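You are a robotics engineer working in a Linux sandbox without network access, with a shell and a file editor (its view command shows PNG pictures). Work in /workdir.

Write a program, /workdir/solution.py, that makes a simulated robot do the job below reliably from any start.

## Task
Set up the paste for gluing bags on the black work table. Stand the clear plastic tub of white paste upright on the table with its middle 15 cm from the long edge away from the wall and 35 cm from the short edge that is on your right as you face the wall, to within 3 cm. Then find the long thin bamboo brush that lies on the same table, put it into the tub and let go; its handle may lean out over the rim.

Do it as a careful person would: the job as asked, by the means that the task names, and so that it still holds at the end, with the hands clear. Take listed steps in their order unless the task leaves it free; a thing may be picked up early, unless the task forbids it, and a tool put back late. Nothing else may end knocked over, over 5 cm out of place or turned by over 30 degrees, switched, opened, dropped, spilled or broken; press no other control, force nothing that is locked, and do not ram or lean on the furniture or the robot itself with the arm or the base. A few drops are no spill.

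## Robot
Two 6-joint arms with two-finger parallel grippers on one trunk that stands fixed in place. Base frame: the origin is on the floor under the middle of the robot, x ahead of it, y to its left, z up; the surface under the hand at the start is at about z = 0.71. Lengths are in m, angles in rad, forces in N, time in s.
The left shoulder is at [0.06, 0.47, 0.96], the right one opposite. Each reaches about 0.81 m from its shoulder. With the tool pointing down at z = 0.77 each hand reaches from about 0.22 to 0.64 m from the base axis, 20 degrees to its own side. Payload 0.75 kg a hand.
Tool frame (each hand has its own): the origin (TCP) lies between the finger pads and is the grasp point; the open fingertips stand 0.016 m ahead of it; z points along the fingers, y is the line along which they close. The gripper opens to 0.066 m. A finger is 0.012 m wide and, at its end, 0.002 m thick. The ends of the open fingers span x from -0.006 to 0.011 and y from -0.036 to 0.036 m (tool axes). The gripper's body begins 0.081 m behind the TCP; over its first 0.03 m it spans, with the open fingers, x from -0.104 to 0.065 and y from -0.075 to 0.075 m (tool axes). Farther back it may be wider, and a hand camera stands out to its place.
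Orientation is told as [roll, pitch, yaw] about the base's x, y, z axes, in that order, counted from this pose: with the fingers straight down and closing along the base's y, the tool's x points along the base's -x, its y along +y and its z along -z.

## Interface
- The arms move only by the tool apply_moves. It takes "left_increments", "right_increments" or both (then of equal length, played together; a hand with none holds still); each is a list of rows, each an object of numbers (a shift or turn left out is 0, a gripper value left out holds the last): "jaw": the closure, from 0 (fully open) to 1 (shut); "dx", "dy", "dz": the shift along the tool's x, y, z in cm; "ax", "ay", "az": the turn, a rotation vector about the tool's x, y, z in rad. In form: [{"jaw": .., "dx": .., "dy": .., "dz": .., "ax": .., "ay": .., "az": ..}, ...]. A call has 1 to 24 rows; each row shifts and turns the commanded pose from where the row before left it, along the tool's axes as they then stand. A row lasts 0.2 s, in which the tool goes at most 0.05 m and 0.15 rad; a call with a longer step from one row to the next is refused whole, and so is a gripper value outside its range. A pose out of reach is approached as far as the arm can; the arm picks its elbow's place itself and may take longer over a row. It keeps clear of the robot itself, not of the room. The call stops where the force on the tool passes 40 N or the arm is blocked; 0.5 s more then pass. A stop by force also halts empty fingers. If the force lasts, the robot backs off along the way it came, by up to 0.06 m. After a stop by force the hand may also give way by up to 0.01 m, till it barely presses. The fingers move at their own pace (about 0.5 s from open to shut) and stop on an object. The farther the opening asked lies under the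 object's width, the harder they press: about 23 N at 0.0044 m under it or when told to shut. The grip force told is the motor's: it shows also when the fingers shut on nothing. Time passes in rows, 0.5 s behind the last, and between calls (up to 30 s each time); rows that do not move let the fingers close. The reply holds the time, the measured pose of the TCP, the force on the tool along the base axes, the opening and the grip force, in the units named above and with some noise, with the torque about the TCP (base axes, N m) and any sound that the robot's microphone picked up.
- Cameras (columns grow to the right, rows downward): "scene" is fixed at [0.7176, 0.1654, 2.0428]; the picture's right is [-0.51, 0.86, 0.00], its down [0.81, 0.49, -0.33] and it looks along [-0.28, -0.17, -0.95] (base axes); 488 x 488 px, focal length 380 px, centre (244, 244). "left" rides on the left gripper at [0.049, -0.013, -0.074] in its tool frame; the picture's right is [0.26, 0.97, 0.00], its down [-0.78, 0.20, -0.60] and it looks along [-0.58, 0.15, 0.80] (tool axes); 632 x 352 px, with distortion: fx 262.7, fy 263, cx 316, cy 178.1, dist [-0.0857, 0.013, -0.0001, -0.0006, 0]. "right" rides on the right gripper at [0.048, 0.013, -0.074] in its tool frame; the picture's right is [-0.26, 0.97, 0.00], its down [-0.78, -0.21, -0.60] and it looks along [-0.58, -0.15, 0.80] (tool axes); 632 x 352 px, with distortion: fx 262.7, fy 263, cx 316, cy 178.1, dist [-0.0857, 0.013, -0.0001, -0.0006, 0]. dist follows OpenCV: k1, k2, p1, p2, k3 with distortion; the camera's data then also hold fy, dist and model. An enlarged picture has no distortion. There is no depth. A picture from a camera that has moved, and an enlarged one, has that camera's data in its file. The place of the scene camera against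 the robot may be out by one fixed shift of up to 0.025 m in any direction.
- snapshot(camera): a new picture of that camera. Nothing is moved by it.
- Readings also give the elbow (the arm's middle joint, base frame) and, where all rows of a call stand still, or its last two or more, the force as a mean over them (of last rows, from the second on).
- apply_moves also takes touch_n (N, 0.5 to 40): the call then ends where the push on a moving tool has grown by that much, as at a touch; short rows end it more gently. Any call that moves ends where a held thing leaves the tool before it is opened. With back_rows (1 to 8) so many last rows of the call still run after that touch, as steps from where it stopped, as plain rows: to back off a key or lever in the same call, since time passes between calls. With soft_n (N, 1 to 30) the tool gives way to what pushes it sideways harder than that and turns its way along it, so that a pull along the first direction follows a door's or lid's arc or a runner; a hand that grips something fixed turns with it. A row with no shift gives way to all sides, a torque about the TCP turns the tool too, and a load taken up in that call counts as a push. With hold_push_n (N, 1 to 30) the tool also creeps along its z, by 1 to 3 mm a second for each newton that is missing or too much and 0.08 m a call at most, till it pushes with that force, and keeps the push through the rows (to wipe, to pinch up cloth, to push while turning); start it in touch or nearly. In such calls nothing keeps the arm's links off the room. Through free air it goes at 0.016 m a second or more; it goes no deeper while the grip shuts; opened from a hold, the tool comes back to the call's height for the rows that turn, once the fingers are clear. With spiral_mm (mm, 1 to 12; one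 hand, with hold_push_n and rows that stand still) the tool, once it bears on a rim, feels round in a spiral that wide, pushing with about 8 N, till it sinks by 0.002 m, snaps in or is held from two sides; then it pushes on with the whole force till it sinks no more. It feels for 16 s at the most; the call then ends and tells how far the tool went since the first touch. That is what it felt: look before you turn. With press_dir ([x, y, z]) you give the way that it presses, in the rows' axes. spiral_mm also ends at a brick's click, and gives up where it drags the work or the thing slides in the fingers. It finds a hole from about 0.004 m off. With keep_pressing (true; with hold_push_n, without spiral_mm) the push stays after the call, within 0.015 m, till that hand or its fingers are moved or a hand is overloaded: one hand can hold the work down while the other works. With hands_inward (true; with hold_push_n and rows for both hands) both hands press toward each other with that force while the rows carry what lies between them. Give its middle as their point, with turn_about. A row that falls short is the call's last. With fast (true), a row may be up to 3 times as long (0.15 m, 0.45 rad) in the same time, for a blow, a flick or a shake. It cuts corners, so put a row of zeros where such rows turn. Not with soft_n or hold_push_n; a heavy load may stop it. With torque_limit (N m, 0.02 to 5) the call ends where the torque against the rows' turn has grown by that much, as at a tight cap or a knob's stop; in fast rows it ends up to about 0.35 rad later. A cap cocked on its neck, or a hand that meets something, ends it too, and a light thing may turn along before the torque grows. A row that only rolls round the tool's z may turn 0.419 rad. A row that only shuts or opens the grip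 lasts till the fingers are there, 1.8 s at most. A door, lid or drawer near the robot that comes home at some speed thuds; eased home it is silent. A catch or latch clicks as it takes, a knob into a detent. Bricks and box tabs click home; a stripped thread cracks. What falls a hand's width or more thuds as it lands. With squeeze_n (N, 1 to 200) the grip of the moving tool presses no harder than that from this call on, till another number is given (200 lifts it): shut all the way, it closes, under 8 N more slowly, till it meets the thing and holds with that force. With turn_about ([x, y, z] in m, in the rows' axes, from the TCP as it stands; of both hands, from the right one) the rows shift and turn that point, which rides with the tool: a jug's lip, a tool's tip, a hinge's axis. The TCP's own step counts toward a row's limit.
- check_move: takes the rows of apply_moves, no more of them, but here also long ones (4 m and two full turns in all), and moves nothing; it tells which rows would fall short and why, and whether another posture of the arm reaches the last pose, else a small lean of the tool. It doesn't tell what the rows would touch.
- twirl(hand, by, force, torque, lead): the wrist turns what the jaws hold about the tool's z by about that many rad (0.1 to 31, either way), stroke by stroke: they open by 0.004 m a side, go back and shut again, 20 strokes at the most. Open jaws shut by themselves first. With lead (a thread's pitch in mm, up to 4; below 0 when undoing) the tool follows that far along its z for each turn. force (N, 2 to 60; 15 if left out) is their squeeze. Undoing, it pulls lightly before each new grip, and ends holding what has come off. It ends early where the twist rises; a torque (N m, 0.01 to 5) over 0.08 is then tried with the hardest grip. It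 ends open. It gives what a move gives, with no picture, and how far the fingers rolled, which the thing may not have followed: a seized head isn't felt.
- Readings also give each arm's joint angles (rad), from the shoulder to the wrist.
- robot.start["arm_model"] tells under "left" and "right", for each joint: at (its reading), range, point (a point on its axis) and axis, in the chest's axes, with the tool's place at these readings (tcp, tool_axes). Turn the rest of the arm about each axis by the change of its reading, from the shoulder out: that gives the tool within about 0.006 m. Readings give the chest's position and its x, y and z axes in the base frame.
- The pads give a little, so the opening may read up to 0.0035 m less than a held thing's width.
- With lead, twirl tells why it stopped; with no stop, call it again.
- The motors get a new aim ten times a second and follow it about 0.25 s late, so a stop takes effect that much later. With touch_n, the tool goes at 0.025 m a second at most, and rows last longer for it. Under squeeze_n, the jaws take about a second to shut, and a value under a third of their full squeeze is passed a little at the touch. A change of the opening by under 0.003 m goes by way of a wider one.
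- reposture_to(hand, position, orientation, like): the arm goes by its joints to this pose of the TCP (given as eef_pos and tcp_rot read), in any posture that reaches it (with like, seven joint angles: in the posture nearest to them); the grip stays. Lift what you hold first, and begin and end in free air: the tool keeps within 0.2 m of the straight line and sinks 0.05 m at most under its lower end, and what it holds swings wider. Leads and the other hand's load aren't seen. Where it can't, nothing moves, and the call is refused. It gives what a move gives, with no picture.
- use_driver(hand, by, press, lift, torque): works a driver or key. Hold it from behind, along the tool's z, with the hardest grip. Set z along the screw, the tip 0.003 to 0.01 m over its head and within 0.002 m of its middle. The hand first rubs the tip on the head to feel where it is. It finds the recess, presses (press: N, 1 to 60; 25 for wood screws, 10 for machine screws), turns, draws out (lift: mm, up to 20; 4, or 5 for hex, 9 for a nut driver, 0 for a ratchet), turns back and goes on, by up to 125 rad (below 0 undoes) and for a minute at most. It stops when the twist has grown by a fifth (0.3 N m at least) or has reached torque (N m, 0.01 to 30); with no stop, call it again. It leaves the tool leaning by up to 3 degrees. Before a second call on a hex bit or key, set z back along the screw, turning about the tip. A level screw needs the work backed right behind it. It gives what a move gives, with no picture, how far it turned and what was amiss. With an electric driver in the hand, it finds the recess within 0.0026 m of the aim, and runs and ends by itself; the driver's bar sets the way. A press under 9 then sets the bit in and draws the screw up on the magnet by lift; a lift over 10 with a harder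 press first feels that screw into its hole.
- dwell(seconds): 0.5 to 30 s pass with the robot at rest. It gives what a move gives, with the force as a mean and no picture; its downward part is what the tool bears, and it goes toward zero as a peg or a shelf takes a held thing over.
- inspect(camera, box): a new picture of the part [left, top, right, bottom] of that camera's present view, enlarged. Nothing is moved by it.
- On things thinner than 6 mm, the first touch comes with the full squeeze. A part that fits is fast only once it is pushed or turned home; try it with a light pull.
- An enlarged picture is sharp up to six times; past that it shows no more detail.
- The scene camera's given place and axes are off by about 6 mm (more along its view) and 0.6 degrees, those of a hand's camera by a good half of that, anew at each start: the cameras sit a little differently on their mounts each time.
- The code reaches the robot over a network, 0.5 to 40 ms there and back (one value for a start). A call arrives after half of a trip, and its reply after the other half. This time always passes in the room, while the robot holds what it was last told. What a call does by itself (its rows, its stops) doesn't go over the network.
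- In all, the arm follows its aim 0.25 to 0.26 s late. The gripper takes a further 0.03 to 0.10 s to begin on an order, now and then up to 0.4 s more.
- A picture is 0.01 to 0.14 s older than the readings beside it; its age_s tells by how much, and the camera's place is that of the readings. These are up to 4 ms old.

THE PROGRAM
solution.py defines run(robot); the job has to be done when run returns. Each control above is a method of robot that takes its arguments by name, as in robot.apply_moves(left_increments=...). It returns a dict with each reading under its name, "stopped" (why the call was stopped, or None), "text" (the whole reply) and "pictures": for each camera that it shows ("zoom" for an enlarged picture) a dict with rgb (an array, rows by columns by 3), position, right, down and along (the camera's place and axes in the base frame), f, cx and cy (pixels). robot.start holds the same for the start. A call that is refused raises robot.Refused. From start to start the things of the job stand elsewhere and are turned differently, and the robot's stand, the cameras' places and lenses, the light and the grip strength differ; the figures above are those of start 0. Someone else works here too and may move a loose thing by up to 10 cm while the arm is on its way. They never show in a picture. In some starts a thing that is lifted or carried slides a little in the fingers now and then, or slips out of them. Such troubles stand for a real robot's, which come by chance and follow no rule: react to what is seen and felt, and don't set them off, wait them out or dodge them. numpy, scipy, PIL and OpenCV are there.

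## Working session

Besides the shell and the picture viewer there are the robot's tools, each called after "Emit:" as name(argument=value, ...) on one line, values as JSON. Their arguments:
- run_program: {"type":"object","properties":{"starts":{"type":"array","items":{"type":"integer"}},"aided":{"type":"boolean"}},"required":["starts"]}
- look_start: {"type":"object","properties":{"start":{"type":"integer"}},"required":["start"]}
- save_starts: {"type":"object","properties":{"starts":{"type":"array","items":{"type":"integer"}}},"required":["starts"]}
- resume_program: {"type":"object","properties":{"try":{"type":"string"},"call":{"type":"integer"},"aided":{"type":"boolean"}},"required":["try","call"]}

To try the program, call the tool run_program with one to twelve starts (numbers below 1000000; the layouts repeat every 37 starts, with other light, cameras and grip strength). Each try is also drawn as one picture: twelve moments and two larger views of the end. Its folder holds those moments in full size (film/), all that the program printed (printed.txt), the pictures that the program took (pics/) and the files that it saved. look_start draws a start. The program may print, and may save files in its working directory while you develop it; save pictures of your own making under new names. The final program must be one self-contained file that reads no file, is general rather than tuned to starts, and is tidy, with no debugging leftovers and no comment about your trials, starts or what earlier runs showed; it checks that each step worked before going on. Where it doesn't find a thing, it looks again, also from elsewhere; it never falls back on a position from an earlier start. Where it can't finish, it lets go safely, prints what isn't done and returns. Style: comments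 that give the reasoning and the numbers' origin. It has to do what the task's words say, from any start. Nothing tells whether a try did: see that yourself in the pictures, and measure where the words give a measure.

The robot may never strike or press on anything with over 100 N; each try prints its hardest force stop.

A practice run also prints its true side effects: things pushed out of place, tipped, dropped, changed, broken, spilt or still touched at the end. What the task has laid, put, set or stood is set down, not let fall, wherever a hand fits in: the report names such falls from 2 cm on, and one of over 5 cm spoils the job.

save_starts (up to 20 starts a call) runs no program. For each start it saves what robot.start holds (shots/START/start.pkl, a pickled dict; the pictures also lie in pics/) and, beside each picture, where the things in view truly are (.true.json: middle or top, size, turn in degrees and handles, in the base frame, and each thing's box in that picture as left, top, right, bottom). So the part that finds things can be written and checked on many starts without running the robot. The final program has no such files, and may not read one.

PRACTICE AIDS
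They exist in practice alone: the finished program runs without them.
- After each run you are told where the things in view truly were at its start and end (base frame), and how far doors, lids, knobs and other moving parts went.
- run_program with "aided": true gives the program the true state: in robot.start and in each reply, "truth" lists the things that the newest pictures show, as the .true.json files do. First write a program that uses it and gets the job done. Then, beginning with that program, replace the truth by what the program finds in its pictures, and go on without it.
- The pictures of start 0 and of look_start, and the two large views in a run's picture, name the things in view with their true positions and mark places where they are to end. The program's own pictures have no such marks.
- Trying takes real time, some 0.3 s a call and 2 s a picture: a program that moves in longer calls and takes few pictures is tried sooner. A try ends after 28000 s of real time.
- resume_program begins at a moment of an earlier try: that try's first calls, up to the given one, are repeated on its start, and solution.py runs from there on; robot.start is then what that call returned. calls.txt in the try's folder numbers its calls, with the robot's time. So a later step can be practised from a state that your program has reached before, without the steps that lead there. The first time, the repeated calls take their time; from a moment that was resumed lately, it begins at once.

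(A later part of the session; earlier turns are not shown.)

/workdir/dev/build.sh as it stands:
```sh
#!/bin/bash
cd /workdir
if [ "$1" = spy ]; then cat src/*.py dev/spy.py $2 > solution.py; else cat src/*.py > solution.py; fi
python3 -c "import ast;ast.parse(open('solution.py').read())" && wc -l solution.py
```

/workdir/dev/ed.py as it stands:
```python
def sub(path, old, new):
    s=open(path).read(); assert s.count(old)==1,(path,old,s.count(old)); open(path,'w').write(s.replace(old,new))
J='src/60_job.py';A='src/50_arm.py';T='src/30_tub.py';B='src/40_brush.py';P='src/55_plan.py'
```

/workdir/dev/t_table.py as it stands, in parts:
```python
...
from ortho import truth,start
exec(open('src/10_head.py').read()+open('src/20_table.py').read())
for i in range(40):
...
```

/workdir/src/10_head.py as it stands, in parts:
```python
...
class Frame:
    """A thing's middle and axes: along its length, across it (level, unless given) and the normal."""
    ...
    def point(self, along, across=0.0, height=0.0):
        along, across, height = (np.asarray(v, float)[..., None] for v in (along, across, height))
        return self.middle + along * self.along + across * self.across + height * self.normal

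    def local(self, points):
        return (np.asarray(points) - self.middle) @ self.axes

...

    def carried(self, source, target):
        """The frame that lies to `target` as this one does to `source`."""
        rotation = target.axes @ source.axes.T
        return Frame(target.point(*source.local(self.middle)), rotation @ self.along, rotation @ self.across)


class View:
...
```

```bash
cd /workdir && sed -n 860,1340p solution.py
```

```text
    """The shortest level shift after which the brush can rise: under the tub's rim, it would tip the tub."""
    for distance, yaw in product(np.arange(0, 0.1, 0.005), np.radians(np.arange(0, 360, 15))):
        raised = brush_points(brush) + distance * heading(yaw) + RIM_HEIGHT * UP
        if gap_to_tub(raised, tub) > 2 * MARGIN and raised[:, 0].min() > BENCH_FRONT + 2 * MARGIN:
            return distance * heading(yaw)
    return np.zeros(3)


def strain(arm, *poses):
    """A cost for poses near the arm's ends, where the hand truly lies up to 10 degrees from its reading."""
    return sum(max(1 - arm.slack(p) / 0.12, 0) ** 2 + 0.05 * arm.twist(p) ** 2 for p in poses)


def farthest_leg(arm, grip, tub, goal):
    """The tub's frame as near to the goal as this grip can bring it, or None. Its yaw stays."""
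    way = (goal.middle - tub.middle) * (1, 1, 0)
    ends = (tub.shifted(share * way) for share in np.arange(1, 0.25, -0.05))
    return next((end for end in ends if arm.reaches(grip.on(end), 0.02)), None)


def tub_plans(arms, tub, brush, goal):
    """(arm, grip) for moving the tub, best first. What one arm leaves of the way, a later round does."""
    plans = []
    for arm, wall, side in product(arms, range(4), (-1, 1)):
        grip = wall_grip(wall, side)
        grasp, end = grip.on(tub), farthest_leg(arm, grip, tub, goal)
        if end is None or not arm.reaches(grasp, 0.02) or not arm.reaches(arm.drawn_in(tub_look(grasp, tub), 0.02)):
            continue
        if brush and cdist(grasp.place(HAND_AT_TUB), brush_points(brush)).min() < MARGIN + BRUSH_RADIUS:
            continue
        # A short wall is better to see, and has more room inside it for the finger.
        cost = strain(arm, grasp, grip.on(end)) + wall % 2 + 30 * np.linalg.norm((end.middle - goal.middle)[:2])
        plans.append((cost, arm, grip))
    return [plan[1:] for plan in sorted(plans, key=lambda plan: plan[0])]


def brush_plans(arms, brush, tub, ends, paper_under):
    """(arm, grip when taking, grip when laying, end) for bringing the brush to one of `ends`, best first.

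    The handle is round, so a hand that has to roll to reach it can stand upright again to lay it.
    """
    # The last shift and pitch, and the rolls over 20 degrees, are for a brush at the edge of the reach.
    shifts, pitches = (0.015, -0.005, 0.035, -0.04), np.radians((10, 0, 20, -12))
    plans = []
    for arm, yaw, shift, pitch in product(arms, (0, np.pi), shifts, pitches):
        laying = brush_grip(yaw, shift, pitch)
        end_costs = [(strain(arm, laying.on(end)), k) for k, end in enumerate(ends)
                     if arm.reaches(laying.on(end), 0.02)
                     and gap_to_tub(laying.on(end).place(HAND_AT_BRUSH), tub) > 1.5 * MARGIN]
        for roll in np.radians((0, -10, 10, -20, 20, -25, 25, -30, 30)) if end_costs else ():
            taking = brush_grip(yaw, shift, pitch, roll)
            grasp = taking.on(brush)
            hand = grasp.place(HAND_AT_BRUSH)
            if not arm.reaches(grasp) or gap_to_tub(hand, tub) < MARGIN:
                continue
            # The stacks of paper are 9 cm high, and a picture doesn't tell them from a flat sheet.
            low = np.maximum(TABLE_Z + 0.09 + MARGIN - hand[:, 2], 0) * paper_under(hand)
            # The first of each choice is the best: the most room in the tub, and the most of it in view.
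            oddness = 0.2 * yaw + 20 * abs(shift - 0.015) + 2 * abs(pitch - np.radians(10)) + 8 * roll ** 2
            cost = strain(arm, grasp) + min(end_costs)[0] + 40 * low.max() + oddness
            plans.append((cost, arm, taking, laying, ends[min(end_costs)[1]]))
    return [plan[1:] for plan in sorted(plans, key=lambda plan: plan[0])]


# --------------------------------------------------------------------------
# The job
# --------------------------------------------------------------------------

ROUNDS = 20     # the job takes three if nothing goes amiss


class Job:
    def __init__(self, robot):
        self.robot = robot
        readings = dict(robot.start)
        self.arms = [Arm(robot, side, readings) for side in ("left", "right")]
        self.table = None
        self.camera_shift = np.zeros(3)     # what the scene camera's given place is known to be out by
        self.agreement = 0.06               # how far a hand may see a thing from where that camera does
        self.paper = None
        self.found_by_hand = []
        self.tub_moves = 0
        self.brush_laid = False
        self.missing = "nothing is done"

    @property
    def goal(self):
        middle = self.table.point(TABLE_HALF[0] - GOAL_FROM_RIGHT, GOAL_FROM_FRONT - TABLE_HALF[1])
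        return Frame(middle, self.table.along)

    # ---- Looking over the table ----

    def scene(self):
        return View(self.robot.snapshot(camera="scene")["pictures"]["scene"]).moved(self.camera_shift)

    def close_up(self, view, point, radius):
        """An enlarged picture of the scene camera's view round a point."""
        half = min(radius * view.f[0] / np.linalg.norm(point - view.position), view.size.min() / 2)
        corner = np.clip(view.project(point) - half, 0, view.size - 2 * half)
        box = [int(v) for v in np.r_[corner, corner + 2 * half]]
        return View(self.robot.inspect(camera="scene", box=box)["pictures"]["zoom"]).moved(self.camera_shift)

    def search_by_hand(self, locate):
        """Tries `locate(view, tcp)` on pictures that the hands take from high over the table's front."""
        for arm in self.arms:
            found = None
            for swing in (-0.7, 0.0, 0.7):
                outward = swing - 0.5 * np.sign(arm.shoulder[1])
                arm.move(Pose.facing(arm.shoulder + 0.33 * heading(outward) + 0.05 * UP, outward))
                found = locate(arm.look(), arm.pose.point)
                if found:
                    break
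            arm.park()
            if found:
                self.found_by_hand.append(found)
                return found
        return None

    def locate_table(self):
        view = self.scene()
        found = find_table(view)
        if found is None:
            # The parked arms may hide an edge from this camera: look again with them drawn aside.
            for arm in self.arms:
                arm.move(arm.home.shifted((0.0, 1.6 * arm.home.point[1], 0.0)).shifted((0.1, 0, 0)))
            found = find_table(self.scene())
        if found is None:
            raise Trouble("the table's front and right edges can't be seen")
        self.table, self.camera_shift[2] = found

    def locate_tub(self, view, tcp=None):
        for rough in search_paste(view, self.table, TABLE_HALF, np.radians(np.arange(0, 180, 10))):
            picture = self.close_up(view, rough.point(0, 0, RIM_HEIGHT / 2), 0.17) if tcp is None else view
            # Paste that has run to one end is a square patch, 2 cm off the middle.
            sighting = (sight_tub(picture, around(rough, 0.01), tcp)
                        or sight_tub(picture, around(rough, 0.025) + around(rough.turned(np.pi / 2), 0.025), tcp))
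            if sighting:
                return sighting.tub
        return None

    def locate_brush(self, tub, view, tcp=None):
        plane = self.table.shifted(BRUSH_RADIUS * UP)
        line = search_wood(view, plane, TABLE_HALF + 0.02, np.radians(np.arange(0, 180, 4)), 0.004)
        if line is None:
            return None
        if tcp is None:
            view = self.close_up(view, line.middle, 0.2)
        traced = trace_wood(view, line)
        return traced and rest_of_brush(view, traced[0], tub)

    def survey(self):
        """The frames of the tub and the brush, by the scene camera or else by the hands' cameras."""
        for arm in self.arms:
            arm.park()
        if self.table is None:
            self.locate_table()
        view = self.scene()
        self.note_paper(view)
        tub = self.locate_tub(view) or self.search_by_hand(self.locate_tub)
        if tub is None:
            raise Trouble("the tub can't be found standing on the table")
        return tub, self.locate_brush(tub, view) or self.search_by_hand(partial(self.locate_brush, tub))

    def note_paper(self, view):
        # What is narrower than 5 pixels (2 cm) is the brush, the tub's rim or a speck of paste.
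        white = whiteness(view, self.table, TABLE_HALF)
        self.paper = view, cv2.morphologyEx(white, cv2.MORPH_OPEN, np.ones((5, 5), np.uint8))

    def paper_under(self, points):
        """Whether the last survey showed paper or card (0.75 as white) on the table under each of these points."""
        view, white = self.paper
        ground = np.c_[points[:, :2], np.full(len(points), TABLE_Z)]
        on_table = (np.abs(self.table.local(ground)[:, :2]) < TABLE_HALF).all(1)
        return on_table & (view.sample(white, ground[None])[0][0] > 0.65)

    def align_camera(self, surveyed, seen):
        """Takes a hand's first sight of a thing as the measure of the scene camera's error.

        Gives that shift. If it is more than the cameras explain, the thing was moved meanwhile;
        but what shows again after a new survey is the camera's error after all.
        """
        shift = (seen.middle - surveyed.middle) * (1, 1, 0) * (surveyed not in self.found_by_hand)
        if np.linalg.norm(shift) > self.agreement:
            self.agreement = np.inf
            raise Trouble("a thing isn't where the scene camera showed it")
        self.agreement = 0.03
        self.camera_shift += shift
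        self.table = self.table.shifted(shift)
        return shift

    # ---- Looking from a hand ----

    def see_tub(self, arm, guess, window, tilt):
        """The tub within `window` of a guess, and the hand's error of tilt, from the last one known."""
        view = arm.look().moved(rotvec=tilt, about=arm.pose.point)
        rough = search_paste(view, guess, (window, window), np.radians(np.arange(-15, 16, 7.5)))
        sighting = sight_tub(view, rough + around(guess, 0.02), arm.pose.point)
        if sighting is None or np.linalg.norm((sighting.tub.middle - guess.middle)[:2]) > window:
            raise Trouble("the tub isn't where it was")
        return sighting.tub, tilt + sighting.tilt

    def see_brush(self, arm, guess, window, tilt):
        tcp = arm.pose.point
        sighting = sight_brush(arm.look().moved(rotvec=tilt, about=tcp), guess, window, tcp)
        # Seen at a slant, its ends tell its place along itself less well than it shows across.
        if sighting is None or (np.abs(guess.local(sighting[0].middle)[:2]) > (window + 0.012, window)).any():
            raise Trouble("the brush isn't where it was")
        return sighting[0], tilt + sighting[1]

    # ---- The tub ----

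    def move_tub(self, tub, brush, goal):
        for arm, grip in tub_plans(self.arms, tub, brush, goal):
            look = arm.drawn_in(tub_look(grip.on(tub), tub))
            if arm.can_follow(look, grip.on(tub), grip.on(farthest_leg(arm, grip, tub, goal))):
                break
        else:
            raise Trouble("no hand can reach the tub")
        arm.move(look, opening=FULL_OPENING)
        seen, tilt = self.see_tub(arm, tub, 0.08, np.zeros(3))
        goal = goal.shifted(self.align_camera(tub, seen))
        # Someone may move the tub at any time, so the way down is made in stages with a look at each.
        arm.move(grip.on(seen).tilted(-tilt).backed(0.055), step=0.025)
        near, tilt = self.see_tub(arm, seen, 0.025, tilt)
        end = farthest_leg(arm, grip, near, goal.shifted(near.middle - seen.middle))
        if end is None:
            raise Trouble(f"the {arm.side} hand can't bring the tub any nearer")
        arm.settle(grip.on(near).tilted(-tilt))
        self.see_tub(arm, near, 0.035, tilt)        # so little of it shows that this is only good to 3 cm
        self.tub_moves += 1
        self.carry_tub(arm, end.middle - near.middle)

    def carry_tub(self, arm, way):
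        start = arm.pose
        try:
            arm.grip(0)
            self.check_hold(arm, TUB_WALL, "tub")
            # Low, so that a slip does no harm; 25 mm keeps a sagging far end off the table.
            lifted = start.shifted(0.025 * UP)
            arm.settle(lifted, tolerance=0.008)
            self.check_hold(arm, TUB_WALL, "tub")
            arm.move(arm.aim.shifted(way), step=0.02)
            arm.settle(lifted.shifted(way), tolerance=0.005)
            self.check_hold(arm, TUB_WALL, "tub")
        finally:
            # Wherever the carry ended, the tub is set down there before the fingers open: by feel,
            # since it may have slid in them, and a push on its overhanging wall would tip it.
            height = arm.pose.point[2] - start.point[2]
            if arm.opening > TUB_WALL[0] and height > 0.005:
                arm.touch_down(height + 0.025, -UP)     # the joints' friction takes up the first 2 cm
            arm.grip(0.05)

    # ---- The brush ----

    def gap_to_way(self, brush, tub):
        """How near the tub comes to the brush on its way to the goal."""
        way = (self.goal.middle - tub.middle) * (1, 1, 0)
        return min(gap_to_tub(brush_points(brush), tub.shifted(share * way)) for share in np.linspace(0, 1, 8))

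    def places_aside(self, tub):
        """Up to eight places for the brush beside the goal, with room for the hand to take it again.

        Straight across the table it needs the least room beside the tub, so those places come first.
        """
        places = []
        for yaw, across, along in product(np.radians((90, 60, 120, 30, 150, 0)), (0.03, 0.08, -0.03),
                                          (0.21, 0.26, -0.21, -0.26)):
            place = Frame(self.goal.point(along, across, BRUSH_RADIUS), heading(self.table.yaw + yaw))
            in_reach = any(arm.slack(Pose.facing(place.middle, 0.0)) > 0.02 for arm in self.arms)
            if in_reach and self.is_bare(brush_points(place)) and self.gap_to_way(place, tub) > 0.07:
                places += [place, place.turned(np.pi)]
        return places[:8]

    def is_bare(self, points):
        """Whether these points are all over the bare table, and out from under the robot's bench."""
        return ((np.abs(self.table.local(points)[:, :2]) < TABLE_HALF - 0.01).all()
                and points[:, 0].min() > BENCH_FRONT + 0.04 and not self.paper_under(points).any())

    def in_the_way(self, brush, tub, placed):
        """Whether the tub, if it lands a little off, might meet the brush or keep the hand from it."""
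        nearer = placed.shifted(GOAL_TOLERANCE / 2 * unit((brush.middle - placed.middle) * (1, 1, 0)))
        return self.gap_to_way(brush, tub) < 2 * MARGIN or not self.plans(brush, nearer)

    def plans(self, brush, tub, ends=None):
        if ends is None:
            ends = [brush_in_tub(tub), brush_in_tub(tub.turned(np.pi))]
        return brush_plans(self.arms, brush, tub, ends, self.paper_under)

    def take_brush(self, brush, plans):
        """Grips the brush by the first plan that the robot can follow.

        Gives the plan's arm, grip and end, where the brush was seen, and the scene camera's correction.
        """
        for arm, taking, laying, end in plans[:20]:
            look = arm.drawn_in(brush_look(taking.on(brush), brush))
            if arm.can_follow(look, taking.on(brush), laying.on(end)):
                break
        else:
            raise Trouble("no hand can reach the brush")
        arm.move(look, opening=FULL_OPENING)
        seen, tilt = self.see_brush(arm, brush, 0.07, np.zeros(3))
        shift = self.align_camera(brush, seen)
        arm.move(arm.drawn_in(taking.on(seen).tilted(-tilt).backed(0.10)), taking.on(seen).tilted(-tilt).backed(0.045),
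                 step=0.025, opening=BRUSH_OPENING)
        near, _ = self.see_brush(arm, seen, 0.02, tilt)
        near = near.shifted(-seen.local(near.middle)[0] * near.along)    # the first sight of its ends is the better
        grasp = taking.on(near).tilted(-tilt)
        # On the table, the last bit is felt for. Up on the tub there is room for a deeper, safer grip.
        flat = brush.middle[2] < TABLE_Z + 3 * BRUSH_RADIUS
        deeper = 0.0 if flat else 0.006
        arm.settle(grasp.backed(0.012 if flat else -deeper))
        self.see_brush(arm, near, 0.012, tilt)
        self.brush_laid = False
        try:
            if flat:
                # The handle is only 11 mm high: feel for the table, and again with the fingers nearly shut.
                # In a hand that is rolled far, the lower finger leaves the table with each bit of closing.
                arm.touch_down(0.014, grasp.axes[:, 2])
                for opening in (0.02,) if abs(grasp.axes[2, 1]) < 0.25 else (0.02, 0.013):
                    arm.grip(opening)
                    arm.touch_down(0.006, grasp.axes[:, 2])
            arm.grip(0)
            self.check_hold(arm, HANDLE, "brush")
        except Trouble:
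            arm.grip(BRUSH_OPENING)
            raise
        return arm, laying.backed(-deeper), end.shifted(shift), near, shift

    def carry_brush(self, arm, pose):
        """Rises straight till even a sloping brush's tip clears everything, and goes over to a pose."""
        rise = max(ABOVE_ALL + 0.01 - arm.pose.point[2], 0)
        arm.move(arm.drawn_in(arm.aim.shifted(rise * UP)), step=0.02)
        self.check_hold(arm, HANDLE, "brush")
        arm.move(pose, step=0.03)
        self.check_hold(arm, HANDLE, "brush")

    def set_down_brush(self, arm, pose):
        """Lowers the brush the last bit in a loose grip, and lets go.

        The hand's slope is only known to some degrees. Held with 3 N, the brush turns between the
        pads till it bears at both ends; held fast, its handle would tip the light tub.
        """
        arm.grip(0, squeeze=3)
        try:
            arm.settle(pose)
        except Trouble:
            # Once it bears, it may slide up between the fingers, and the robot stops as if it were lost.
            if arm.pose.point[2] > pose.point[2] + 0.012:
                raise
        arm.grip(0.03)

    def lay_aside(self, arm, grip, tub, taken_at):
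        """Lays the brush at the handiest free place, or else back where it was."""
        ends = [grip.on(end) for end in self.places_aside(tub) if arm.reaches(grip.on(end))]
        end = max(ends, default=taken_at,
                  key=lambda e: min(gap_to_tub(e.place(HAND_AT_BRUSH), tub), 0.1) - 0.01 * strain(arm, e))
        self.carry_brush(arm, arm.drawn_in(end.shifted((ABOVE_ALL - end.point[2]) * UP)))
        arm.move(end.shifted(0.025 * UP), step=0.02)
        self.set_down_brush(arm, end.shifted(0.003 * UP))

    def lay_in_tub(self, arm, grip, tub):
        def pose(tub, tilt, height):
            # 5 degrees steeper than it will rest, so that the tip and not the handle touches first.
            rest = grip.on(brush_in_tub(tub)).tilted(np.radians(5) * tub.across - tilt)
            # On a way down that slants by 18 degrees the tub's near end stays in view beyond the fingers.
            return rest.shifted(height * (UP + np.tan(np.radians(18)) * tub.along))

        def look_and_dip(tub, tilt):
            arm.move(arm.drawn_in(pose(tub, tilt, 0.12)), step=0.015)
            tub, tilt = self.see_tub(arm, tub, 0.035, tilt)
            arm.move(pose(tub, tilt, 0.10), pose(tub, tilt, 0.05), step=0.015)
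            self.check_hold(arm, HANDLE, "brush")
            return tub, tilt

        # The tip passes the rim at a height of 0.07. A slide in the fingers may lower it by 4 cm, so it
        # comes over the rim at 0.145, and the grip is loosened at 0.05, before it can bear on the floor.
        self.carry_brush(arm, arm.drawn_in(pose(tub, 0, 0.145)))
        seen, tilt = look_and_dip(tub, np.zeros(3))
        try:
            seen, tilt = self.see_tub(arm, seen, 0.025, tilt)
        except Trouble:
            # From so near, the rim may show only against paper or floor. Then a look from above decides.
            seen, tilt = look_and_dip(seen, tilt)
        self.brush_laid = True      # from this height on, even a slip only lets it sink to its rest
        self.set_down_brush(arm, pose(seen, tilt, 0.003))

    def move_brush(self, brush, tub, plans, into_tub):
        arm, grip, end, brush, shift = self.take_brush(brush, plans)
        tub = tub.shifted(shift).towards(end.along)
        out = way_out(brush, tub)
        taken_at = arm.pose.shifted(out)
        try:
            if out.any():
                arm.move(arm.aim.shifted(out + 0.03 * UP), step=0.01)
                arm.settle(taken_at.shifted(0.02 * UP), tolerance=0.008)
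            if into_tub:
                self.lay_in_tub(arm, grip, tub)
        finally:
            if arm.holds(HANDLE):
                self.lay_aside(arm, grip, tub, taken_at)

    def room_for(self, brush, tub):
        """A frame 10 cm on, to which the tub could go so that a hand gets at the brush beside it, or None."""
        shifts = (0.1 * heading(self.table.yaw + k * np.pi / 4) for k in range(8))
        for away in sorted(map(tub.shifted, shifts), key=lambda away: -gap_to_tub(brush_points(brush), away)):
            floor = away.point(*TubSighting.EDGE.T)
            floor = floor[~in_paste(floor, tub)]        # the tub's own paste is as white as paper
            leaves = (away.middle - tub.middle) @ (tub.middle - brush.middle) > 0
            if leaves and self.is_bare(floor) and self.plans(brush, away, self.places_aside(away)):
                return away
        return None

    def free_brush(self, brush, tub):
        """For a brush that no grip brings into the tub: lays it at a handier place, or takes the tub off it."""
        plans = self.plans(brush, tub, self.places_aside(tub))
        if plans:
            self.move_brush(brush, tub, plans, into_tub=False)
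            return
        away = self.room_for(brush, tub)
        if away is None:
            raise Trouble("no hand can reach the brush")
        self.move_tub(tub, brush, away)

    @staticmethod
    def check_hold(arm, openings, name):
        if not arm.holds(openings):
            raise Trouble(f"the {name} isn't in the {arm.side} hand")

    # ---- The rounds ----

    def round(self):
        """Looks, and does the step that is due. True if the look shows the job done."""
        tub, brush = self.survey()
        placed = tub.shifted((self.goal.middle - tub.middle) * (1, 1, 0))
        miss = np.linalg.norm(placed.middle - tub.middle)
        inside = brush is not None and lies_in(brush, tub)
        # Aim for half the tolerance; but a tub within it by more than the 5 mm of measuring is left
        # alone once the brush is in, or if three moves have come no nearer.
        if miss > (GOAL_TOLERANCE - 0.006 if inside or self.tub_moves >= 3 else GOAL_TOLERANCE / 2):
            self.missing = "the tub isn't at its place" + ("" if inside else ", and the brush isn't in it")
            in_the_way = brush and not inside and self.in_the_way(brush, tub, placed)
            plans = in_the_way and self.plans(brush, tub, self.places_aside(tub))
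            if plans:
                self.move_brush(brush, tub, plans, into_tub=False)
            else:
                self.move_tub(tub, brush, self.goal)
            return False
        if inside and self.brush_laid:
            print(f"Done: the tub stands {1000 * miss:.0f} mm from its place, with the brush in it.")
            return True
        self.missing = "the brush isn't laid in the tub"
        self.brush_laid = inside        # one that fell in gets one try at being laid properly
        if brush is None:
            raise Trouble("the brush can't be found")
        plans = self.plans(brush, tub)
        if plans or inside:
            self.move_brush(brush, tub, plans, into_tub=True)
        else:
            self.free_brush(brush, tub)
        return False


def around(frame, step):
    """The frame and eight more round it."""
    return [frame.shifted((x, y, 0)) for x in (0, -step, step) for y in (0, -step, step)]


def run(robot):
    job = Job(robot)
    for _ in range(ROUNDS):
        try:
            if job.round():
                return
        except (Trouble, robot.Refused) as trouble:
            print(f"Looking again: {trouble}.")
    for arm in job.arms:
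        try:
            arm.park()
        except (Trouble, robot.Refused) as trouble:
            print(f"Not parked: {trouble}.")
    print(f"Not done: {job.missing}.")
```

```bash
cd /workdir && python3 - <<'EOF'
exec(open('dev/ed.py').read())
sub('src/10_head.py','''
    def carried(self, source, target):
        """The frame that lies to `target` as this one does to `source`."""
        rotation = target.axes @ source.axes.T
        return Frame(target.point(*source.local(self.middle)), rotation @ self.along, rotation @ self.across)
''','')
EOF
dev/build.sh && diff /tmp/solution_v2.py solution.py; python3 - <<'EOF'
import ast,re
src=open('/workdir/solution.py').read()
t=ast.parse(src)
names=set()
for n in ast.walk(t):
    if isinstance(n,(ast.FunctionDef,ast.ClassDef)): names.add(n.name)
    if isinstance(n,ast.Attribute) and isinstance(n.ctx,ast.Store): names.add(n.attr)
for n in t.body:
    if isinstance(n,ast.Assign):
        for x in ast.walk(n.targets[0]):
            if isinstance(x,ast.Name): names.add(x.id)
for nm in sorted(names):
    c=len(re.findall(r'\b'+nm+r'\b',src))
    if c<2: print('once only:',nm)
print('open/pickle/truth:',re.findall(r'\bopen\(|pickle|truth|imread|np\.load',src))
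print('max line',max(map(len,src.splitlines())))
EOF
cp solution.py /tmp/solution_v3.py
```

```text
1335 solution.py
111,115d110
<     def carried(self, source, target):
<         """The frame that lies to `target` as this one does to `source`."""
<         rotation = target.axes @ source.axes.T
<         return Frame(target.point(*source.local(self.middle)), rotation @ self.along, rotation @ self.across)
< 
open/pickle/truth: []
max line 119
```

Emit:
run_program(starts=[500030,500031,500032,500033,500034,500035,500036,500037,500038,500039,500040,500041])

```text
start 500030: the program ran to its end; ended at 94 s after 71 calls; force stops 0; side effects: none; picture: runs/030_start500030/film.png
truly, at the start (base frame, m): clear paste tub middle [0.351, 0.116, 0.745], turned -90.0 degrees; black work table top [0.61, 0.15, 0.71], turned -90.0 degrees; bamboo paste brush middle [0.504, -0.307, 0.715], turned -179.0 degrees; unfinished paper bag middle [0.598, 0.015, 0.712], its own corners [[0.594, -0.05, 0.716], [0.602, -0.05, 0.716], [0.703, 0.15, 0.711], [0.493, 0.15, 0.711]], 85% lying open; yellow card former middle [0.598, 0.142, 0.711], turned 0.0 degrees
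truly, at the end (base frame, m): clear paste tub middle [0.391, -0.091, 0.745], turned -90.0 degrees; black work table top [0.61, 0.15, 0.71], turned -90.0 degrees; bamboo paste brush middle [0.392, -0.042, 0.766], turned -91.0 degrees
Looking again: the brush isn't where it was.
Done: the tub stands 6 mm from its place, with the brush in it.

start 500031: the program ran to its end; ended at 80 s after 54 calls; force stops 0; side effects: none; picture: runs/030_start500031/film.png
truly, at the start (base frame, m): clear paste tub middle [0.351, 0.258, 0.745], turned -90.0 degrees; black work table top [0.609, 0.15, 0.71], turned -90.0 degrees; bamboo paste brush middle [0.538, -0.396, 0.715], turned -23.0 degrees; unfinished paper bag middle [0.598, 0.015, 0.712], its own corners [[0.594, -0.05, 0.716], [0.602, -0.05, 0.716], [0.703, 0.15, 0.711], [0.493, 0.15, 0.711]], 85% lying open; yellow card former middle [0.598, 0.143, 0.711], turned 0.0 degrees; paper bag middle [0.772, -0.248, 0.79], its own corners [[0.705, -0.236, 0.792], [0.704, -0.244, 0.792], [0.891, -0.369, 0.79], [0.916, -0.16, 0.789]], 81% lying open
truly, at the end (base frame, m): clear paste tub middle [0.395, -0.098, 0.745], turned -91.0 degrees; black work table top [0.609, 0.15, 0.71], turned -90.0 degrees; bamboo paste brush middle [0.396, -0.147, 0.766], turned 89.0 degrees
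Done: the tub stands 4 mm from its place, with the brush in it.

start 500032: the program ran to its end; ended at 83 s after 61 calls; force stops 0; side effects: none; picture: runs/030_start500032/film.png
truly, at the start (base frame, m): clear paste tub middle [0.387, 0.078, 0.745], turned -90.0 degrees; black work table top [0.61, 0.15, 0.71], turned -90.0 degrees; bamboo paste brush middle [0.488, -0.401, 0.715], turned 24.0 degrees; unfinished paper bag middle [0.598, 0.015, 0.712], its own corners [[0.594, -0.05, 0.716], [0.602, -0.05, 0.716], [0.703, 0.15, 0.711], [0.493, 0.15, 0.711]], 85% lying open; yellow card former middle [0.598, 0.142, 0.711], turned 0.0 degrees; paper bag middle [0.772, -0.248, 0.79], its own corners [[0.705, -0.236, 0.792], [0.704, -0.244, 0.792], [0.891, -0.369, 0.79], [0.916, -0.16, 0.789]], 81% lying open
truly, at the end (base frame, m): clear paste tub middle [0.396, -0.097, 0.745], turned -91.0 degrees; black work table top [0.61, 0.15, 0.71], turned -90.0 degrees; bamboo paste brush middle [0.386, -0.147, 0.766], turned 87.0 degrees
Done: the tub stands 6 mm from its place, with the brush in it.

start 500033: the program ran to its end; ended at 77 s after 55 calls; force stops 0; side effects: none; picture: runs/030_start500033/film.png
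truly, at the start (base frame, m): clear paste tub middle [0.468, 0.025, 0.745], turned -90.0 degrees; black work table top [0.66, 0.15, 0.71], turned -90.0 degrees; bamboo paste brush middle [0.551, -0.363, 0.715], turned -180.0 degrees; yellow card former middle [0.648, 0.142, 0.711], turned 0.0 degrees; unfinished paper bag middle [0.648, 0.015, 0.712], its own corners [[0.644, -0.05, 0.716], [0.652, -0.05, 0.716], [0.753, 0.15, 0.711], [0.543, 0.15, 0.711]], 85% lying open
truly, at the end (base frame, m): clear paste tub middle [0.446, -0.094, 0.745], turned -91.0 degrees; black work table top [0.66, 0.15, 0.71], turned -90.0 degrees; bamboo paste brush middle [0.43, -0.044, 0.766], turned -85.0 degrees
Done: the tub stands 8 mm from its place, with the brush in it.

start 500034: the program ran to its end; ended at 80 s after 56 calls; force stops 0; side effects: none; picture: runs/030_start500034/film.png
truly, at the start (base frame, m): clear paste tub middle [0.385, 0.263, 0.745], turned -90.0 degrees; black work table top [0.66, 0.15, 0.71], turned -90.0 degrees; bamboo paste brush middle [0.443, -0.353, 0.715], turned -175.0 degrees; yellow card former middle [0.648, 0.142, 0.711], turned 0.0 degrees; unfinished paper bag middle [0.648, 0.015, 0.712], its own corners [[0.644, -0.05, 0.716], [0.652, -0.05, 0.716], [0.753, 0.15, 0.711], [0.543, 0.15, 0.711]], 85% lying open
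truly, at the end (base frame, m): clear paste tub middle [0.443, -0.099, 0.745], turned -92.0 degrees; black work table top [0.66, 0.15, 0.71], turned -90.0 degrees; bamboo paste brush middle [0.443, -0.049, 0.766], turned -89.0 degrees
Done: the tub stands 5 mm from its place, with the brush in it.

start 500035: the program ran to its end; ended at 77 s after 55 calls; force stops 0; side effects: none; picture: runs/030_start500035/film.png
truly, at the start (base frame, m): clear paste tub middle [0.376, 0.117, 0.745], turned -90.0 degrees; black work table top [0.609, 0.15, 0.71], turned -90.0 degrees; bamboo paste brush middle [0.574, -0.266, 0.715], turned 113.0 degrees; yellow card former middle [0.598, 0.143, 0.711], turned 0.0 degrees; unfinished paper bag middle [0.598, 0.015, 0.712], its own corners [[0.594, -0.05, 0.716], [0.602, -0.05, 0.716], [0.703, 0.15, 0.711], [0.493, 0.15, 0.711]], 85% lying open; paper bag middle [0.772, -0.248, 0.79], its own corners [[0.705, -0.236, 0.792], [0.704, -0.244, 0.792], [0.891, -0.369, 0.79], [0.916, -0.16, 0.789]], 81% lying open
truly, at the end (base frame, m): clear paste tub middle [0.389, -0.107, 0.745], turned -91.0 degrees; black work table top [0.609, 0.15, 0.71], turned -90.0 degrees; bamboo paste brush middle [0.381, -0.156, 0.766], turned 89.0 degrees
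Done: the tub stands 10 mm from its place, with the brush in it.

start 500036: the program ran to its end; ended at 77 s after 52 calls; force stops 0; side effects: none; picture: runs/030_start500036/film.png
truly, at the start (base frame, m): clear paste tub middle [0.303, 0.118, 0.745], turned -90.0 degrees; black work table top [0.609, 0.15, 0.71], turned -90.0 degrees; bamboo paste brush middle [0.564, -0.298, 0.715], turned -76.0 degrees; unfinished paper bag middle [0.598, 0.015, 0.712], its own corners [[0.594, -0.05, 0.716], [0.602, -0.05, 0.716], [0.703, 0.15, 0.711], [0.493, 0.15, 0.711]], 85% lying open
truly, at the end (base frame, m): clear paste tub middle [0.389, -0.105, 0.745], turned -89.0 degrees; black work table top [0.609, 0.15, 0.71], turned -90.0 degrees; bamboo paste brush middle [0.382, -0.155, 0.766], turned 91.0 degrees
Done: the tub stands 5 mm from its place, with the brush in it.

start 500037: the program ran to its end; ended at 76 s after 55 calls; force stops 0; side effects: none; picture: runs/030_start500037/film.png
truly, at the start (base frame, m): clear paste tub middle [0.387, 0.194, 0.745], turned -90.0 degrees; black work table top [0.66, 0.15, 0.71], turned -90.0 degrees; bamboo paste brush middle [0.509, -0.402, 0.715], turned -176.0 degrees
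truly, at the end (base frame, m): clear paste tub middle [0.446, -0.108, 0.745], turned -91.0 degrees; black work table top [0.66, 0.15, 0.71], turned -90.0 degrees; bamboo paste brush middle [0.445, -0.058, 0.766], turned -92.0 degrees
Done: the tub stands 12 mm from its place, with the brush in it.

start 500038: the program ran to its end; ended at 77 s after 53 calls; force stops 0; side effects: none; picture: runs/030_start500038/film.png
truly, at the start (base frame, m): clear paste tub middle [0.361, 0.039, 0.745], turned -90.0 degrees; black work table top [0.61, 0.1, 0.71], turned -90.0 degrees; bamboo paste brush middle [0.391, -0.414, 0.715], turned -32.0 degrees; yellow card former middle [0.598, 0.092, 0.711], turned 0.0 degrees; unfinished paper bag middle [0.598, -0.035, 0.712], its own corners [[0.594, -0.1, 0.716], [0.602, -0.1, 0.716], [0.703, 0.1, 0.711], [0.493, 0.1, 0.711]], 85% lying open
truly, at the end (base frame, m): clear paste tub middle [0.391, -0.15, 0.745], turned -89.0 degrees; black work table top [0.61, 0.1, 0.71], turned -90.0 degrees; bamboo paste brush middle [0.385, -0.2, 0.766], turned 90.0 degrees
Done: the tub stands 1 mm from its place, with the brush in it.

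start 500039: the program ran to its end; ended at 81 s after 57 calls; force stops 0; side effects: none; picture: runs/030_start500039/film.png
truly, at the start (base frame, m): clear paste tub middle [0.347, 0.18, 0.745], turned -90.0 degrees; black work table top [0.66, 0.1, 0.71], turned -90.0 degrees; bamboo paste brush middle [0.521, -0.414, 0.715], turned 23.0 degrees; yellow card former middle [0.648, 0.092, 0.711], turned 0.0 degrees; unfinished paper bag middle [0.648, -0.035, 0.712], its own corners [[0.644, -0.1, 0.716], [0.652, -0.1, 0.716], [0.753, 0.1, 0.711], [0.543, 0.1, 0.711]], 85% lying open
truly, at the end (base frame, m): clear paste tub middle [0.432, -0.146, 0.745], turned -89.0 degrees; black work table top [0.66, 0.1, 0.71], turned -90.0 degrees; bamboo paste brush middle [0.425, -0.196, 0.766], turned 90.0 degrees
Done: the tub stands 11 mm from its place, with the brush in it.

start 500040: the program ran to its end; ended at 75 s after 54 calls; force stops 0; side effects: none; picture: runs/030_start500040/film.png
truly, at the start (base frame, m): clear paste tub middle [0.392, 0.04, 0.745], turned -90.0 degrees; black work table top [0.61, 0.15, 0.71], turned -90.0 degrees; bamboo paste brush middle [0.488, -0.397, 0.715], turned -150.0 degrees; unfinished paper bag middle [0.598, 0.015, 0.712], its own corners [[0.594, -0.05, 0.716], [0.602, -0.05, 0.716], [0.703, 0.15, 0.711], [0.493, 0.15, 0.711]], 85% lying open; yellow card former middle [0.598, 0.142, 0.711], turned 0.0 degrees
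truly, at the end (base frame, m): clear paste tub middle [0.4, -0.094, 0.745], turned -93.0 degrees; black work table top [0.61, 0.15, 0.71], turned -90.0 degrees; bamboo paste brush middle [0.411, -0.045, 0.766], turned -93.0 degrees
Done: the tub stands 11 mm from its place, with the brush in it.

start 500041: the program ran to its end; ended at 98 s after 69 calls; force stops 0; side effects: none; picture: runs/030_start500041/film.png
truly, at the start (base frame, m): clear paste tub middle [0.383, 0.213, 0.745], turned -90.0 degrees; black work table top [0.61, 0.1, 0.71], turned -90.0 degrees; bamboo paste brush middle [0.503, -0.356, 0.715], turned 138.0 degrees
truly, at the end (base frame, m): clear paste tub middle [0.392, -0.144, 0.745], turned -92.0 degrees; black work table top [0.61, 0.1, 0.71], turned -90.0 degrees; bamboo paste brush middle [0.386, -0.193, 0.766], turned 87.0 degrees
Looking again: the brush isn't where it was.
Done: the tub stands 7 mm from its place, with the brush in it.
```

View /workdir/runs/030_start500030/film.png

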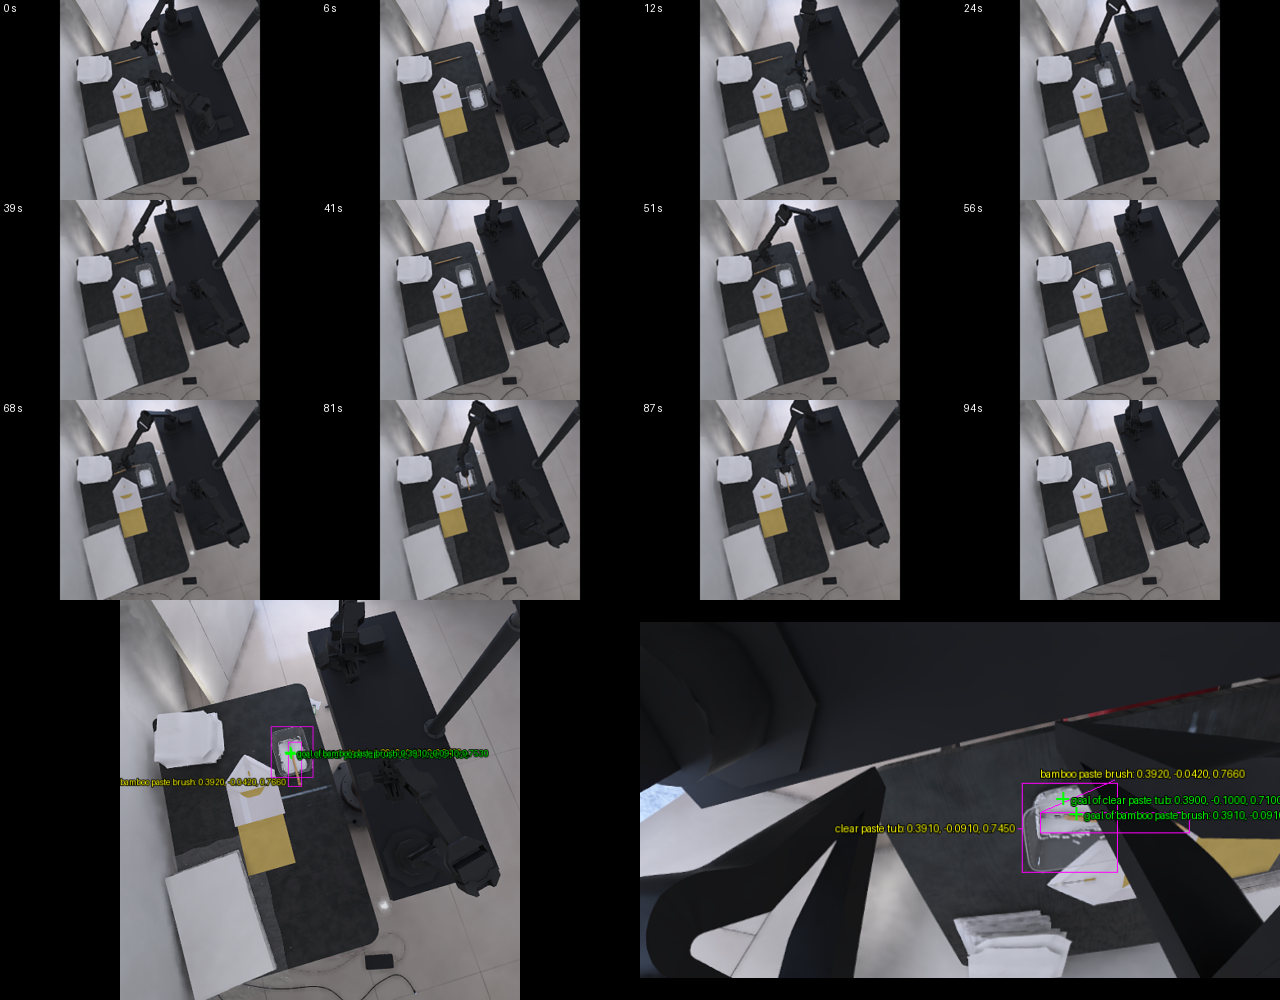

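Emit:
run_program(starts=[500042,500043,500044,500045,500046,500047,500048,500049,500050,500051,500052,500053])

```text
start 500042: the program ran to its end; ended at 79 s after 57 calls; force stops 0; side effects: none; picture: runs/031_start500042/film.png
truly, at the start (base frame, m): clear paste tub middle [0.31, 0.153, 0.745], turned -90.0 degrees; black work table top [0.61, 0.15, 0.71], turned -90.0 degrees; bamboo paste brush middle [0.571, -0.279, 0.715], turned -92.0 degrees; unfinished paper bag middle [0.598, 0.015, 0.712], its own corners [[0.594, -0.05, 0.716], [0.602, -0.05, 0.716], [0.703, 0.15, 0.711], [0.493, 0.15, 0.711]], 85% lying open; yellow card former middle [0.598, 0.142, 0.711], turned 0.0 degrees
truly, at the end (base frame, m): clear paste tub middle [0.394, -0.096, 0.745], turned -90.0 degrees; black work table top [0.61, 0.15, 0.71], turned -90.0 degrees; bamboo paste brush middle [0.39, -0.146, 0.766], turned 91.0 degrees
Done: the tub stands 4 mm from its place, with the brush in it.

start 500043: the program ran to its end; ended at 74 s after 54 calls; force stops 0; side effects: none; picture: runs/031_start500043/film.png
truly, at the start (base frame, m): clear paste tub middle [0.357, 0.037, 0.745], turned -90.0 degrees; black work table top [0.61, 0.15, 0.71], turned -90.0 degrees; bamboo paste brush middle [0.538, -0.263, 0.715], turned 83.0 degrees; unfinished paper bag middle [0.598, 0.015, 0.712], its own corners [[0.594, -0.05, 0.716], [0.602, -0.05, 0.716], [0.703, 0.15, 0.711], [0.493, 0.15, 0.711]], 85% lying open; paper bag middle [0.772, -0.248, 0.79], its own corners [[0.705, -0.236, 0.792], [0.704, -0.244, 0.792], [0.891, -0.369, 0.79], [0.916, -0.16, 0.789]], 81% lying open; yellow card former middle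 [0.598, 0.142, 0.711], turned 0.0 degrees; paper bag middle [0.808, -0.278, 0.793], its own corners [[0.741, -0.268, 0.794], [0.743, -0.26, 0.794], [0.96, -0.203, 0.792], [0.916, -0.409, 0.788]], 80% lying open; paper bag middle [0.825, -0.263, 0.78], turned 84.0 degrees; paper bag middle [0.815, -0.265, 0.763], turned 83.0 degrees; paper bag middle [0.828, -0.257, 0.786], turned 83.0 degrees; paper bag middle [0.817, -0.255, 0.769], turned 81.0 degrees; paper bag middle [0.82, -0.267, 0.758], turned 82.0 degrees; paper bag middle [0.814, -0.277, 0.746], turned 86.0 degrees; paper bag middle [0.812, -0.28, 0.741], turned 85.0 degrees; paper bag middle [0.821, -0.279, 0.752], turned 86.0 degrees; paper bag middle [0.81, -0.279, 0.735], turned 84.0 degrees
truly, at the end (base frame, m): clear paste tub middle [0.389, -0.093, 0.745], turned -89.0 degrees; black work table top [0.61, 0.15, 0.71], turned -90.0 degrees; bamboo paste brush middle [0.385, -0.143, 0.766], turned 90.0 degrees
Done: the tub stands 5 mm from its place, with the brush in it.

start 500044: the program ran to its end; ended at 79 s after 57 calls; force stops 0; side effects: none; picture: runs/031_start500044/film.png
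truly, at the start (base frame, m): clear paste tub middle [0.358, 0.095, 0.745], turned -90.0 degrees; black work table top [0.61, 0.15, 0.71], turned -90.0 degrees; bamboo paste brush middle [0.592, -0.257, 0.716], turned 94.0 degrees; yellow card former middle [0.598, 0.142, 0.711], turned 0.0 degrees; unfinished paper bag middle [0.598, 0.015, 0.712], its own corners [[0.594, -0.05, 0.716], [0.602, -0.05, 0.716], [0.703, 0.15, 0.711], [0.493, 0.15, 0.711]], 85% lying open
truly, at the end (base frame, m): clear paste tub middle [0.389, -0.099, 0.745], turned -90.0 degrees; black work table top [0.61, 0.15, 0.71], turned -90.0 degrees; bamboo paste brush middle [0.386, -0.149, 0.766], turned 90.0 degrees
Done: the tub stands 5 mm from its place, with the brush in it.

start 500045: the program ran to its end; ended at 93 s after 67 calls; force stops 0; side effects: none; picture: runs/031_start500045/film.png
truly, at the start (base frame, m): clear paste tub middle [0.349, 0.213, 0.745], turned -90.0 degrees; black work table top [0.61, 0.2, 0.71], turned -90.0 degrees; bamboo paste brush middle [0.529, -0.194, 0.715], turned -171.0 degrees; yellow card former middle [0.598, 0.192, 0.711], turned 0.0 degrees; unfinished paper bag middle [0.598, 0.065, 0.712], its own corners [[0.594, 0.0, 0.716], [0.602, 0.0, 0.716], [0.703, 0.2, 0.711], [0.493, 0.2, 0.711]], 85% lying open
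truly, at the end (base frame, m): clear paste tub middle [0.392, -0.052, 0.745], turned -90.0 degrees; black work table top [0.61, 0.2, 0.71], turned -90.0 degrees; bamboo paste brush middle [0.386, -0.101, 0.766], turned 90.0 degrees
Looking again: the brush isn't where it was.
Done: the tub stands 3 mm from its place, with the brush in it.

start 500046: the program ran to its end; ended at 77 s after 53 calls; force stops 0; side effects: none; picture: runs/031_start500046/film.png
truly, at the start (base frame, m): clear paste tub middle [0.381, 0.241, 0.745], turned -90.0 degrees; black work table top [0.61, 0.15, 0.71], turned -90.0 degrees; bamboo paste brush middle [0.43, -0.358, 0.715], turned 161.0 degrees; yellow card former middle [0.598, 0.142, 0.711], turned 0.0 degrees; unfinished paper bag middle [0.598, 0.015, 0.712], its own corners [[0.594, -0.05, 0.716], [0.602, -0.05, 0.716], [0.703, 0.15, 0.711], [0.493, 0.15, 0.711]], 85% lying open
truly, at the end (base frame, m): clear paste tub middle [0.397, -0.105, 0.745], turned -90.0 degrees; black work table top [0.61, 0.15, 0.71], turned -90.0 degrees; bamboo paste brush middle [0.4, -0.155, 0.766], turned 90.0 degrees
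Done: the tub stands 8 mm from its place, with the brush in it.

start 500047: the program ran to its end; ended at 79 s after 56 calls; force stops 0; side effects: none; picture: runs/031_start500047/film.png
truly, at the start (base frame, m): clear paste tub middle [0.406, 0.283, 0.745], turned -90.0 degrees; black work table top [0.609, 0.15, 0.71], turned -90.0 degrees; bamboo paste brush middle [0.419, -0.301, 0.715], turned -170.0 degrees; yellow card former middle [0.598, 0.143, 0.711], turned 0.0 degrees; unfinished paper bag middle [0.598, 0.015, 0.712], its own corners [[0.594, -0.05, 0.716], [0.602, -0.05, 0.716], [0.703, 0.15, 0.711], [0.493, 0.15, 0.711]], 85% lying open
truly, at the end (base frame, m): clear paste tub middle [0.388, -0.1, 0.745], turned -93.0 degrees; black work table top [0.609, 0.15, 0.71], turned -90.0 degrees; bamboo paste brush middle [0.382, -0.05, 0.766], turned -88.0 degrees
Done: the tub stands 3 mm from its place, with the brush in it.

start 500048: the program ran to its end; ended at 76 s after 54 calls; force stops 0; side effects: none; picture: runs/031_start500048/film.png
truly, at the start (base frame, m): clear paste tub middle [0.382, 0.055, 0.745], turned -90.0 degrees; black work table top [0.66, 0.1, 0.71], turned -90.0 degrees; bamboo paste brush middle [0.595, -0.323, 0.715], turned 91.0 degrees; yellow card former middle [0.648, 0.092, 0.711], turned 0.0 degrees; unfinished paper bag middle [0.648, -0.035, 0.712], its own corners [[0.644, -0.1, 0.716], [0.652, -0.1, 0.716], [0.753, 0.1, 0.711], [0.543, 0.1, 0.711]], 85% lying open
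truly, at the end (base frame, m): clear paste tub middle [0.447, -0.152, 0.745], turned -91.0 degrees; black work table top [0.66, 0.1, 0.71], turned -90.0 degrees; bamboo paste brush middle [0.444, -0.202, 0.766], turned 89.0 degrees
Done: the tub stands 8 mm from its place, with the brush in it.

start 500049: the program ran to its end; ended at 77 s after 55 calls; force stops 0; side effects: none; picture: runs/031_start500049/film.png
truly, at the start (base frame, m): clear paste tub middle [0.396, 0.022, 0.745], turned -90.0 degrees; black work table top [0.61, 0.15, 0.71], turned -90.0 degrees; bamboo paste brush middle [0.48, -0.34, 0.715], turned 10.0 degrees; unfinished paper bag middle [0.598, 0.015, 0.712], its own corners [[0.594, -0.05, 0.716], [0.602, -0.05, 0.716], [0.703, 0.15, 0.711], [0.493, 0.15, 0.711]], 85% lying open; yellow card former middle [0.598, 0.142, 0.711], turned 0.0 degrees; paper bag middle [0.772, -0.248, 0.79], its own corners [[0.705, -0.236, 0.792], [0.704, -0.244, 0.792], [0.891, -0.369, 0.79], [0.916, -0.16, 0.789]], 81% lying open
truly, at the end (base frame, m): clear paste tub middle [0.399, -0.099, 0.745], turned -92.0 degrees; black work table top [0.61, 0.15, 0.71], turned -90.0 degrees; bamboo paste brush middle [0.397, -0.149, 0.766], turned 87.0 degrees
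Done: the tub stands 7 mm from its place, with the brush in it.

start 500050: the program ran to its end; ended at 80 s after 54 calls; force stops 0; side effects: none; picture: runs/031_start500050/film.png
truly, at the start (base frame, m): clear paste tub middle [0.428, 0.224, 0.745], turned -90.0 degrees; black work table top [0.66, 0.1, 0.71], turned -90.0 degrees; bamboo paste brush middle [0.503, -0.408, 0.715], turned 54.0 degrees
truly, at the end (base frame, m): clear paste tub middle [0.436, -0.144, 0.745], turned -91.0 degrees; black work table top [0.66, 0.1, 0.71], turned -90.0 degrees; bamboo paste brush middle [0.425, -0.193, 0.766], turned 86.0 degrees
Done: the tub stands 7 mm from its place, with the brush in it.

start 500051: the program ran to its end; ended at 88 s after 65 calls; force stops 0; side effects: none; picture: runs/031_start500051/film.png
truly, at the start (base frame, m): clear paste tub middle [0.405, 0.091, 0.745], turned -90.0 degrees; black work table top [0.61, 0.2, 0.71], turned -90.0 degrees; bamboo paste brush middle [0.553, -0.307, 0.715], turned 82.0 degrees; unfinished paper bag middle [0.598, 0.065, 0.712], its own corners [[0.594, 0.0, 0.716], [0.602, 0.0, 0.716], [0.703, 0.2, 0.711], [0.493, 0.2, 0.711]], 85% lying open; yellow card former middle [0.598, 0.192, 0.711], turned 0.0 degrees
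truly, at the end (base frame, m): clear paste tub middle [0.392, -0.057, 0.745], turned -91.0 degrees; black work table top [0.61, 0.2, 0.71], turned -90.0 degrees; bamboo paste brush middle [0.389, -0.106, 0.766], turned 89.0 degrees
Looking again: the brush isn't where it was.
Done: the tub stands 5 mm from its place, with the brush in it.

start 500052: the program ran to its end; ended at 89 s after 68 calls; force stops 0; side effects: none; picture: runs/031_start500052/film.png
truly, at the start (base frame, m): clear paste tub middle [0.31, 0.228, 0.745], turned -90.0 degrees; black work table top [0.609, 0.15, 0.71], turned -90.0 degrees; bamboo paste brush middle [0.416, -0.28, 0.715], turned 3.0 degrees
truly, at the end (base frame, m): clear paste tub middle [0.396, -0.101, 0.745], turned -89.0 degrees; black work table top [0.609, 0.15, 0.71], turned -90.0 degrees; bamboo paste brush middle [0.404, -0.15, 0.766], turned 91.0 degrees
Looking again: the brush isn't where it was.
Done: the tub stands 4 mm from its place, with the brush in it.

start 500053: the program ran to its end; ended at 101 s after 75 calls; force stops 0; side effects: none; picture: runs/031_start500053/film.png
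truly, at the start (base frame, m): clear paste tub middle [0.358, 0.087, 0.745], turned -90.0 degrees; black work table top [0.61, 0.1, 0.71], turned -90.0 degrees; bamboo paste brush middle [0.485, -0.362, 0.715], turned 13.0 degrees; yellow card former middle [0.598, 0.092, 0.711], turned 0.0 degrees; unfinished paper bag middle [0.598, -0.035, 0.712], its own corners [[0.594, -0.1, 0.716], [0.602, -0.1, 0.716], [0.703, 0.1, 0.711], [0.493, 0.1, 0.711]], 85% lying open; paper bag middle [0.772, -0.298, 0.79], its own corners [[0.705, -0.286, 0.792], [0.704, -0.294, 0.792], [0.891, -0.419, 0.79], [0.916, -0.21, 0.789]], 81% lying open
truly, at the end (base frame, m): clear paste tub middle [0.391, -0.154, 0.745], turned -89.0 degrees; black work table top [0.61, 0.1, 0.71], turned -90.0 degrees; bamboo paste brush middle [0.388, -0.204, 0.766], turned 90.0 degrees
Looking again: the right arm stopped: stopped in row 9 (right hand): the held thing left the tool; the commanded pose is now the measured one.
Done: the tub stands 7 mm from its place, with the brush in it.
```

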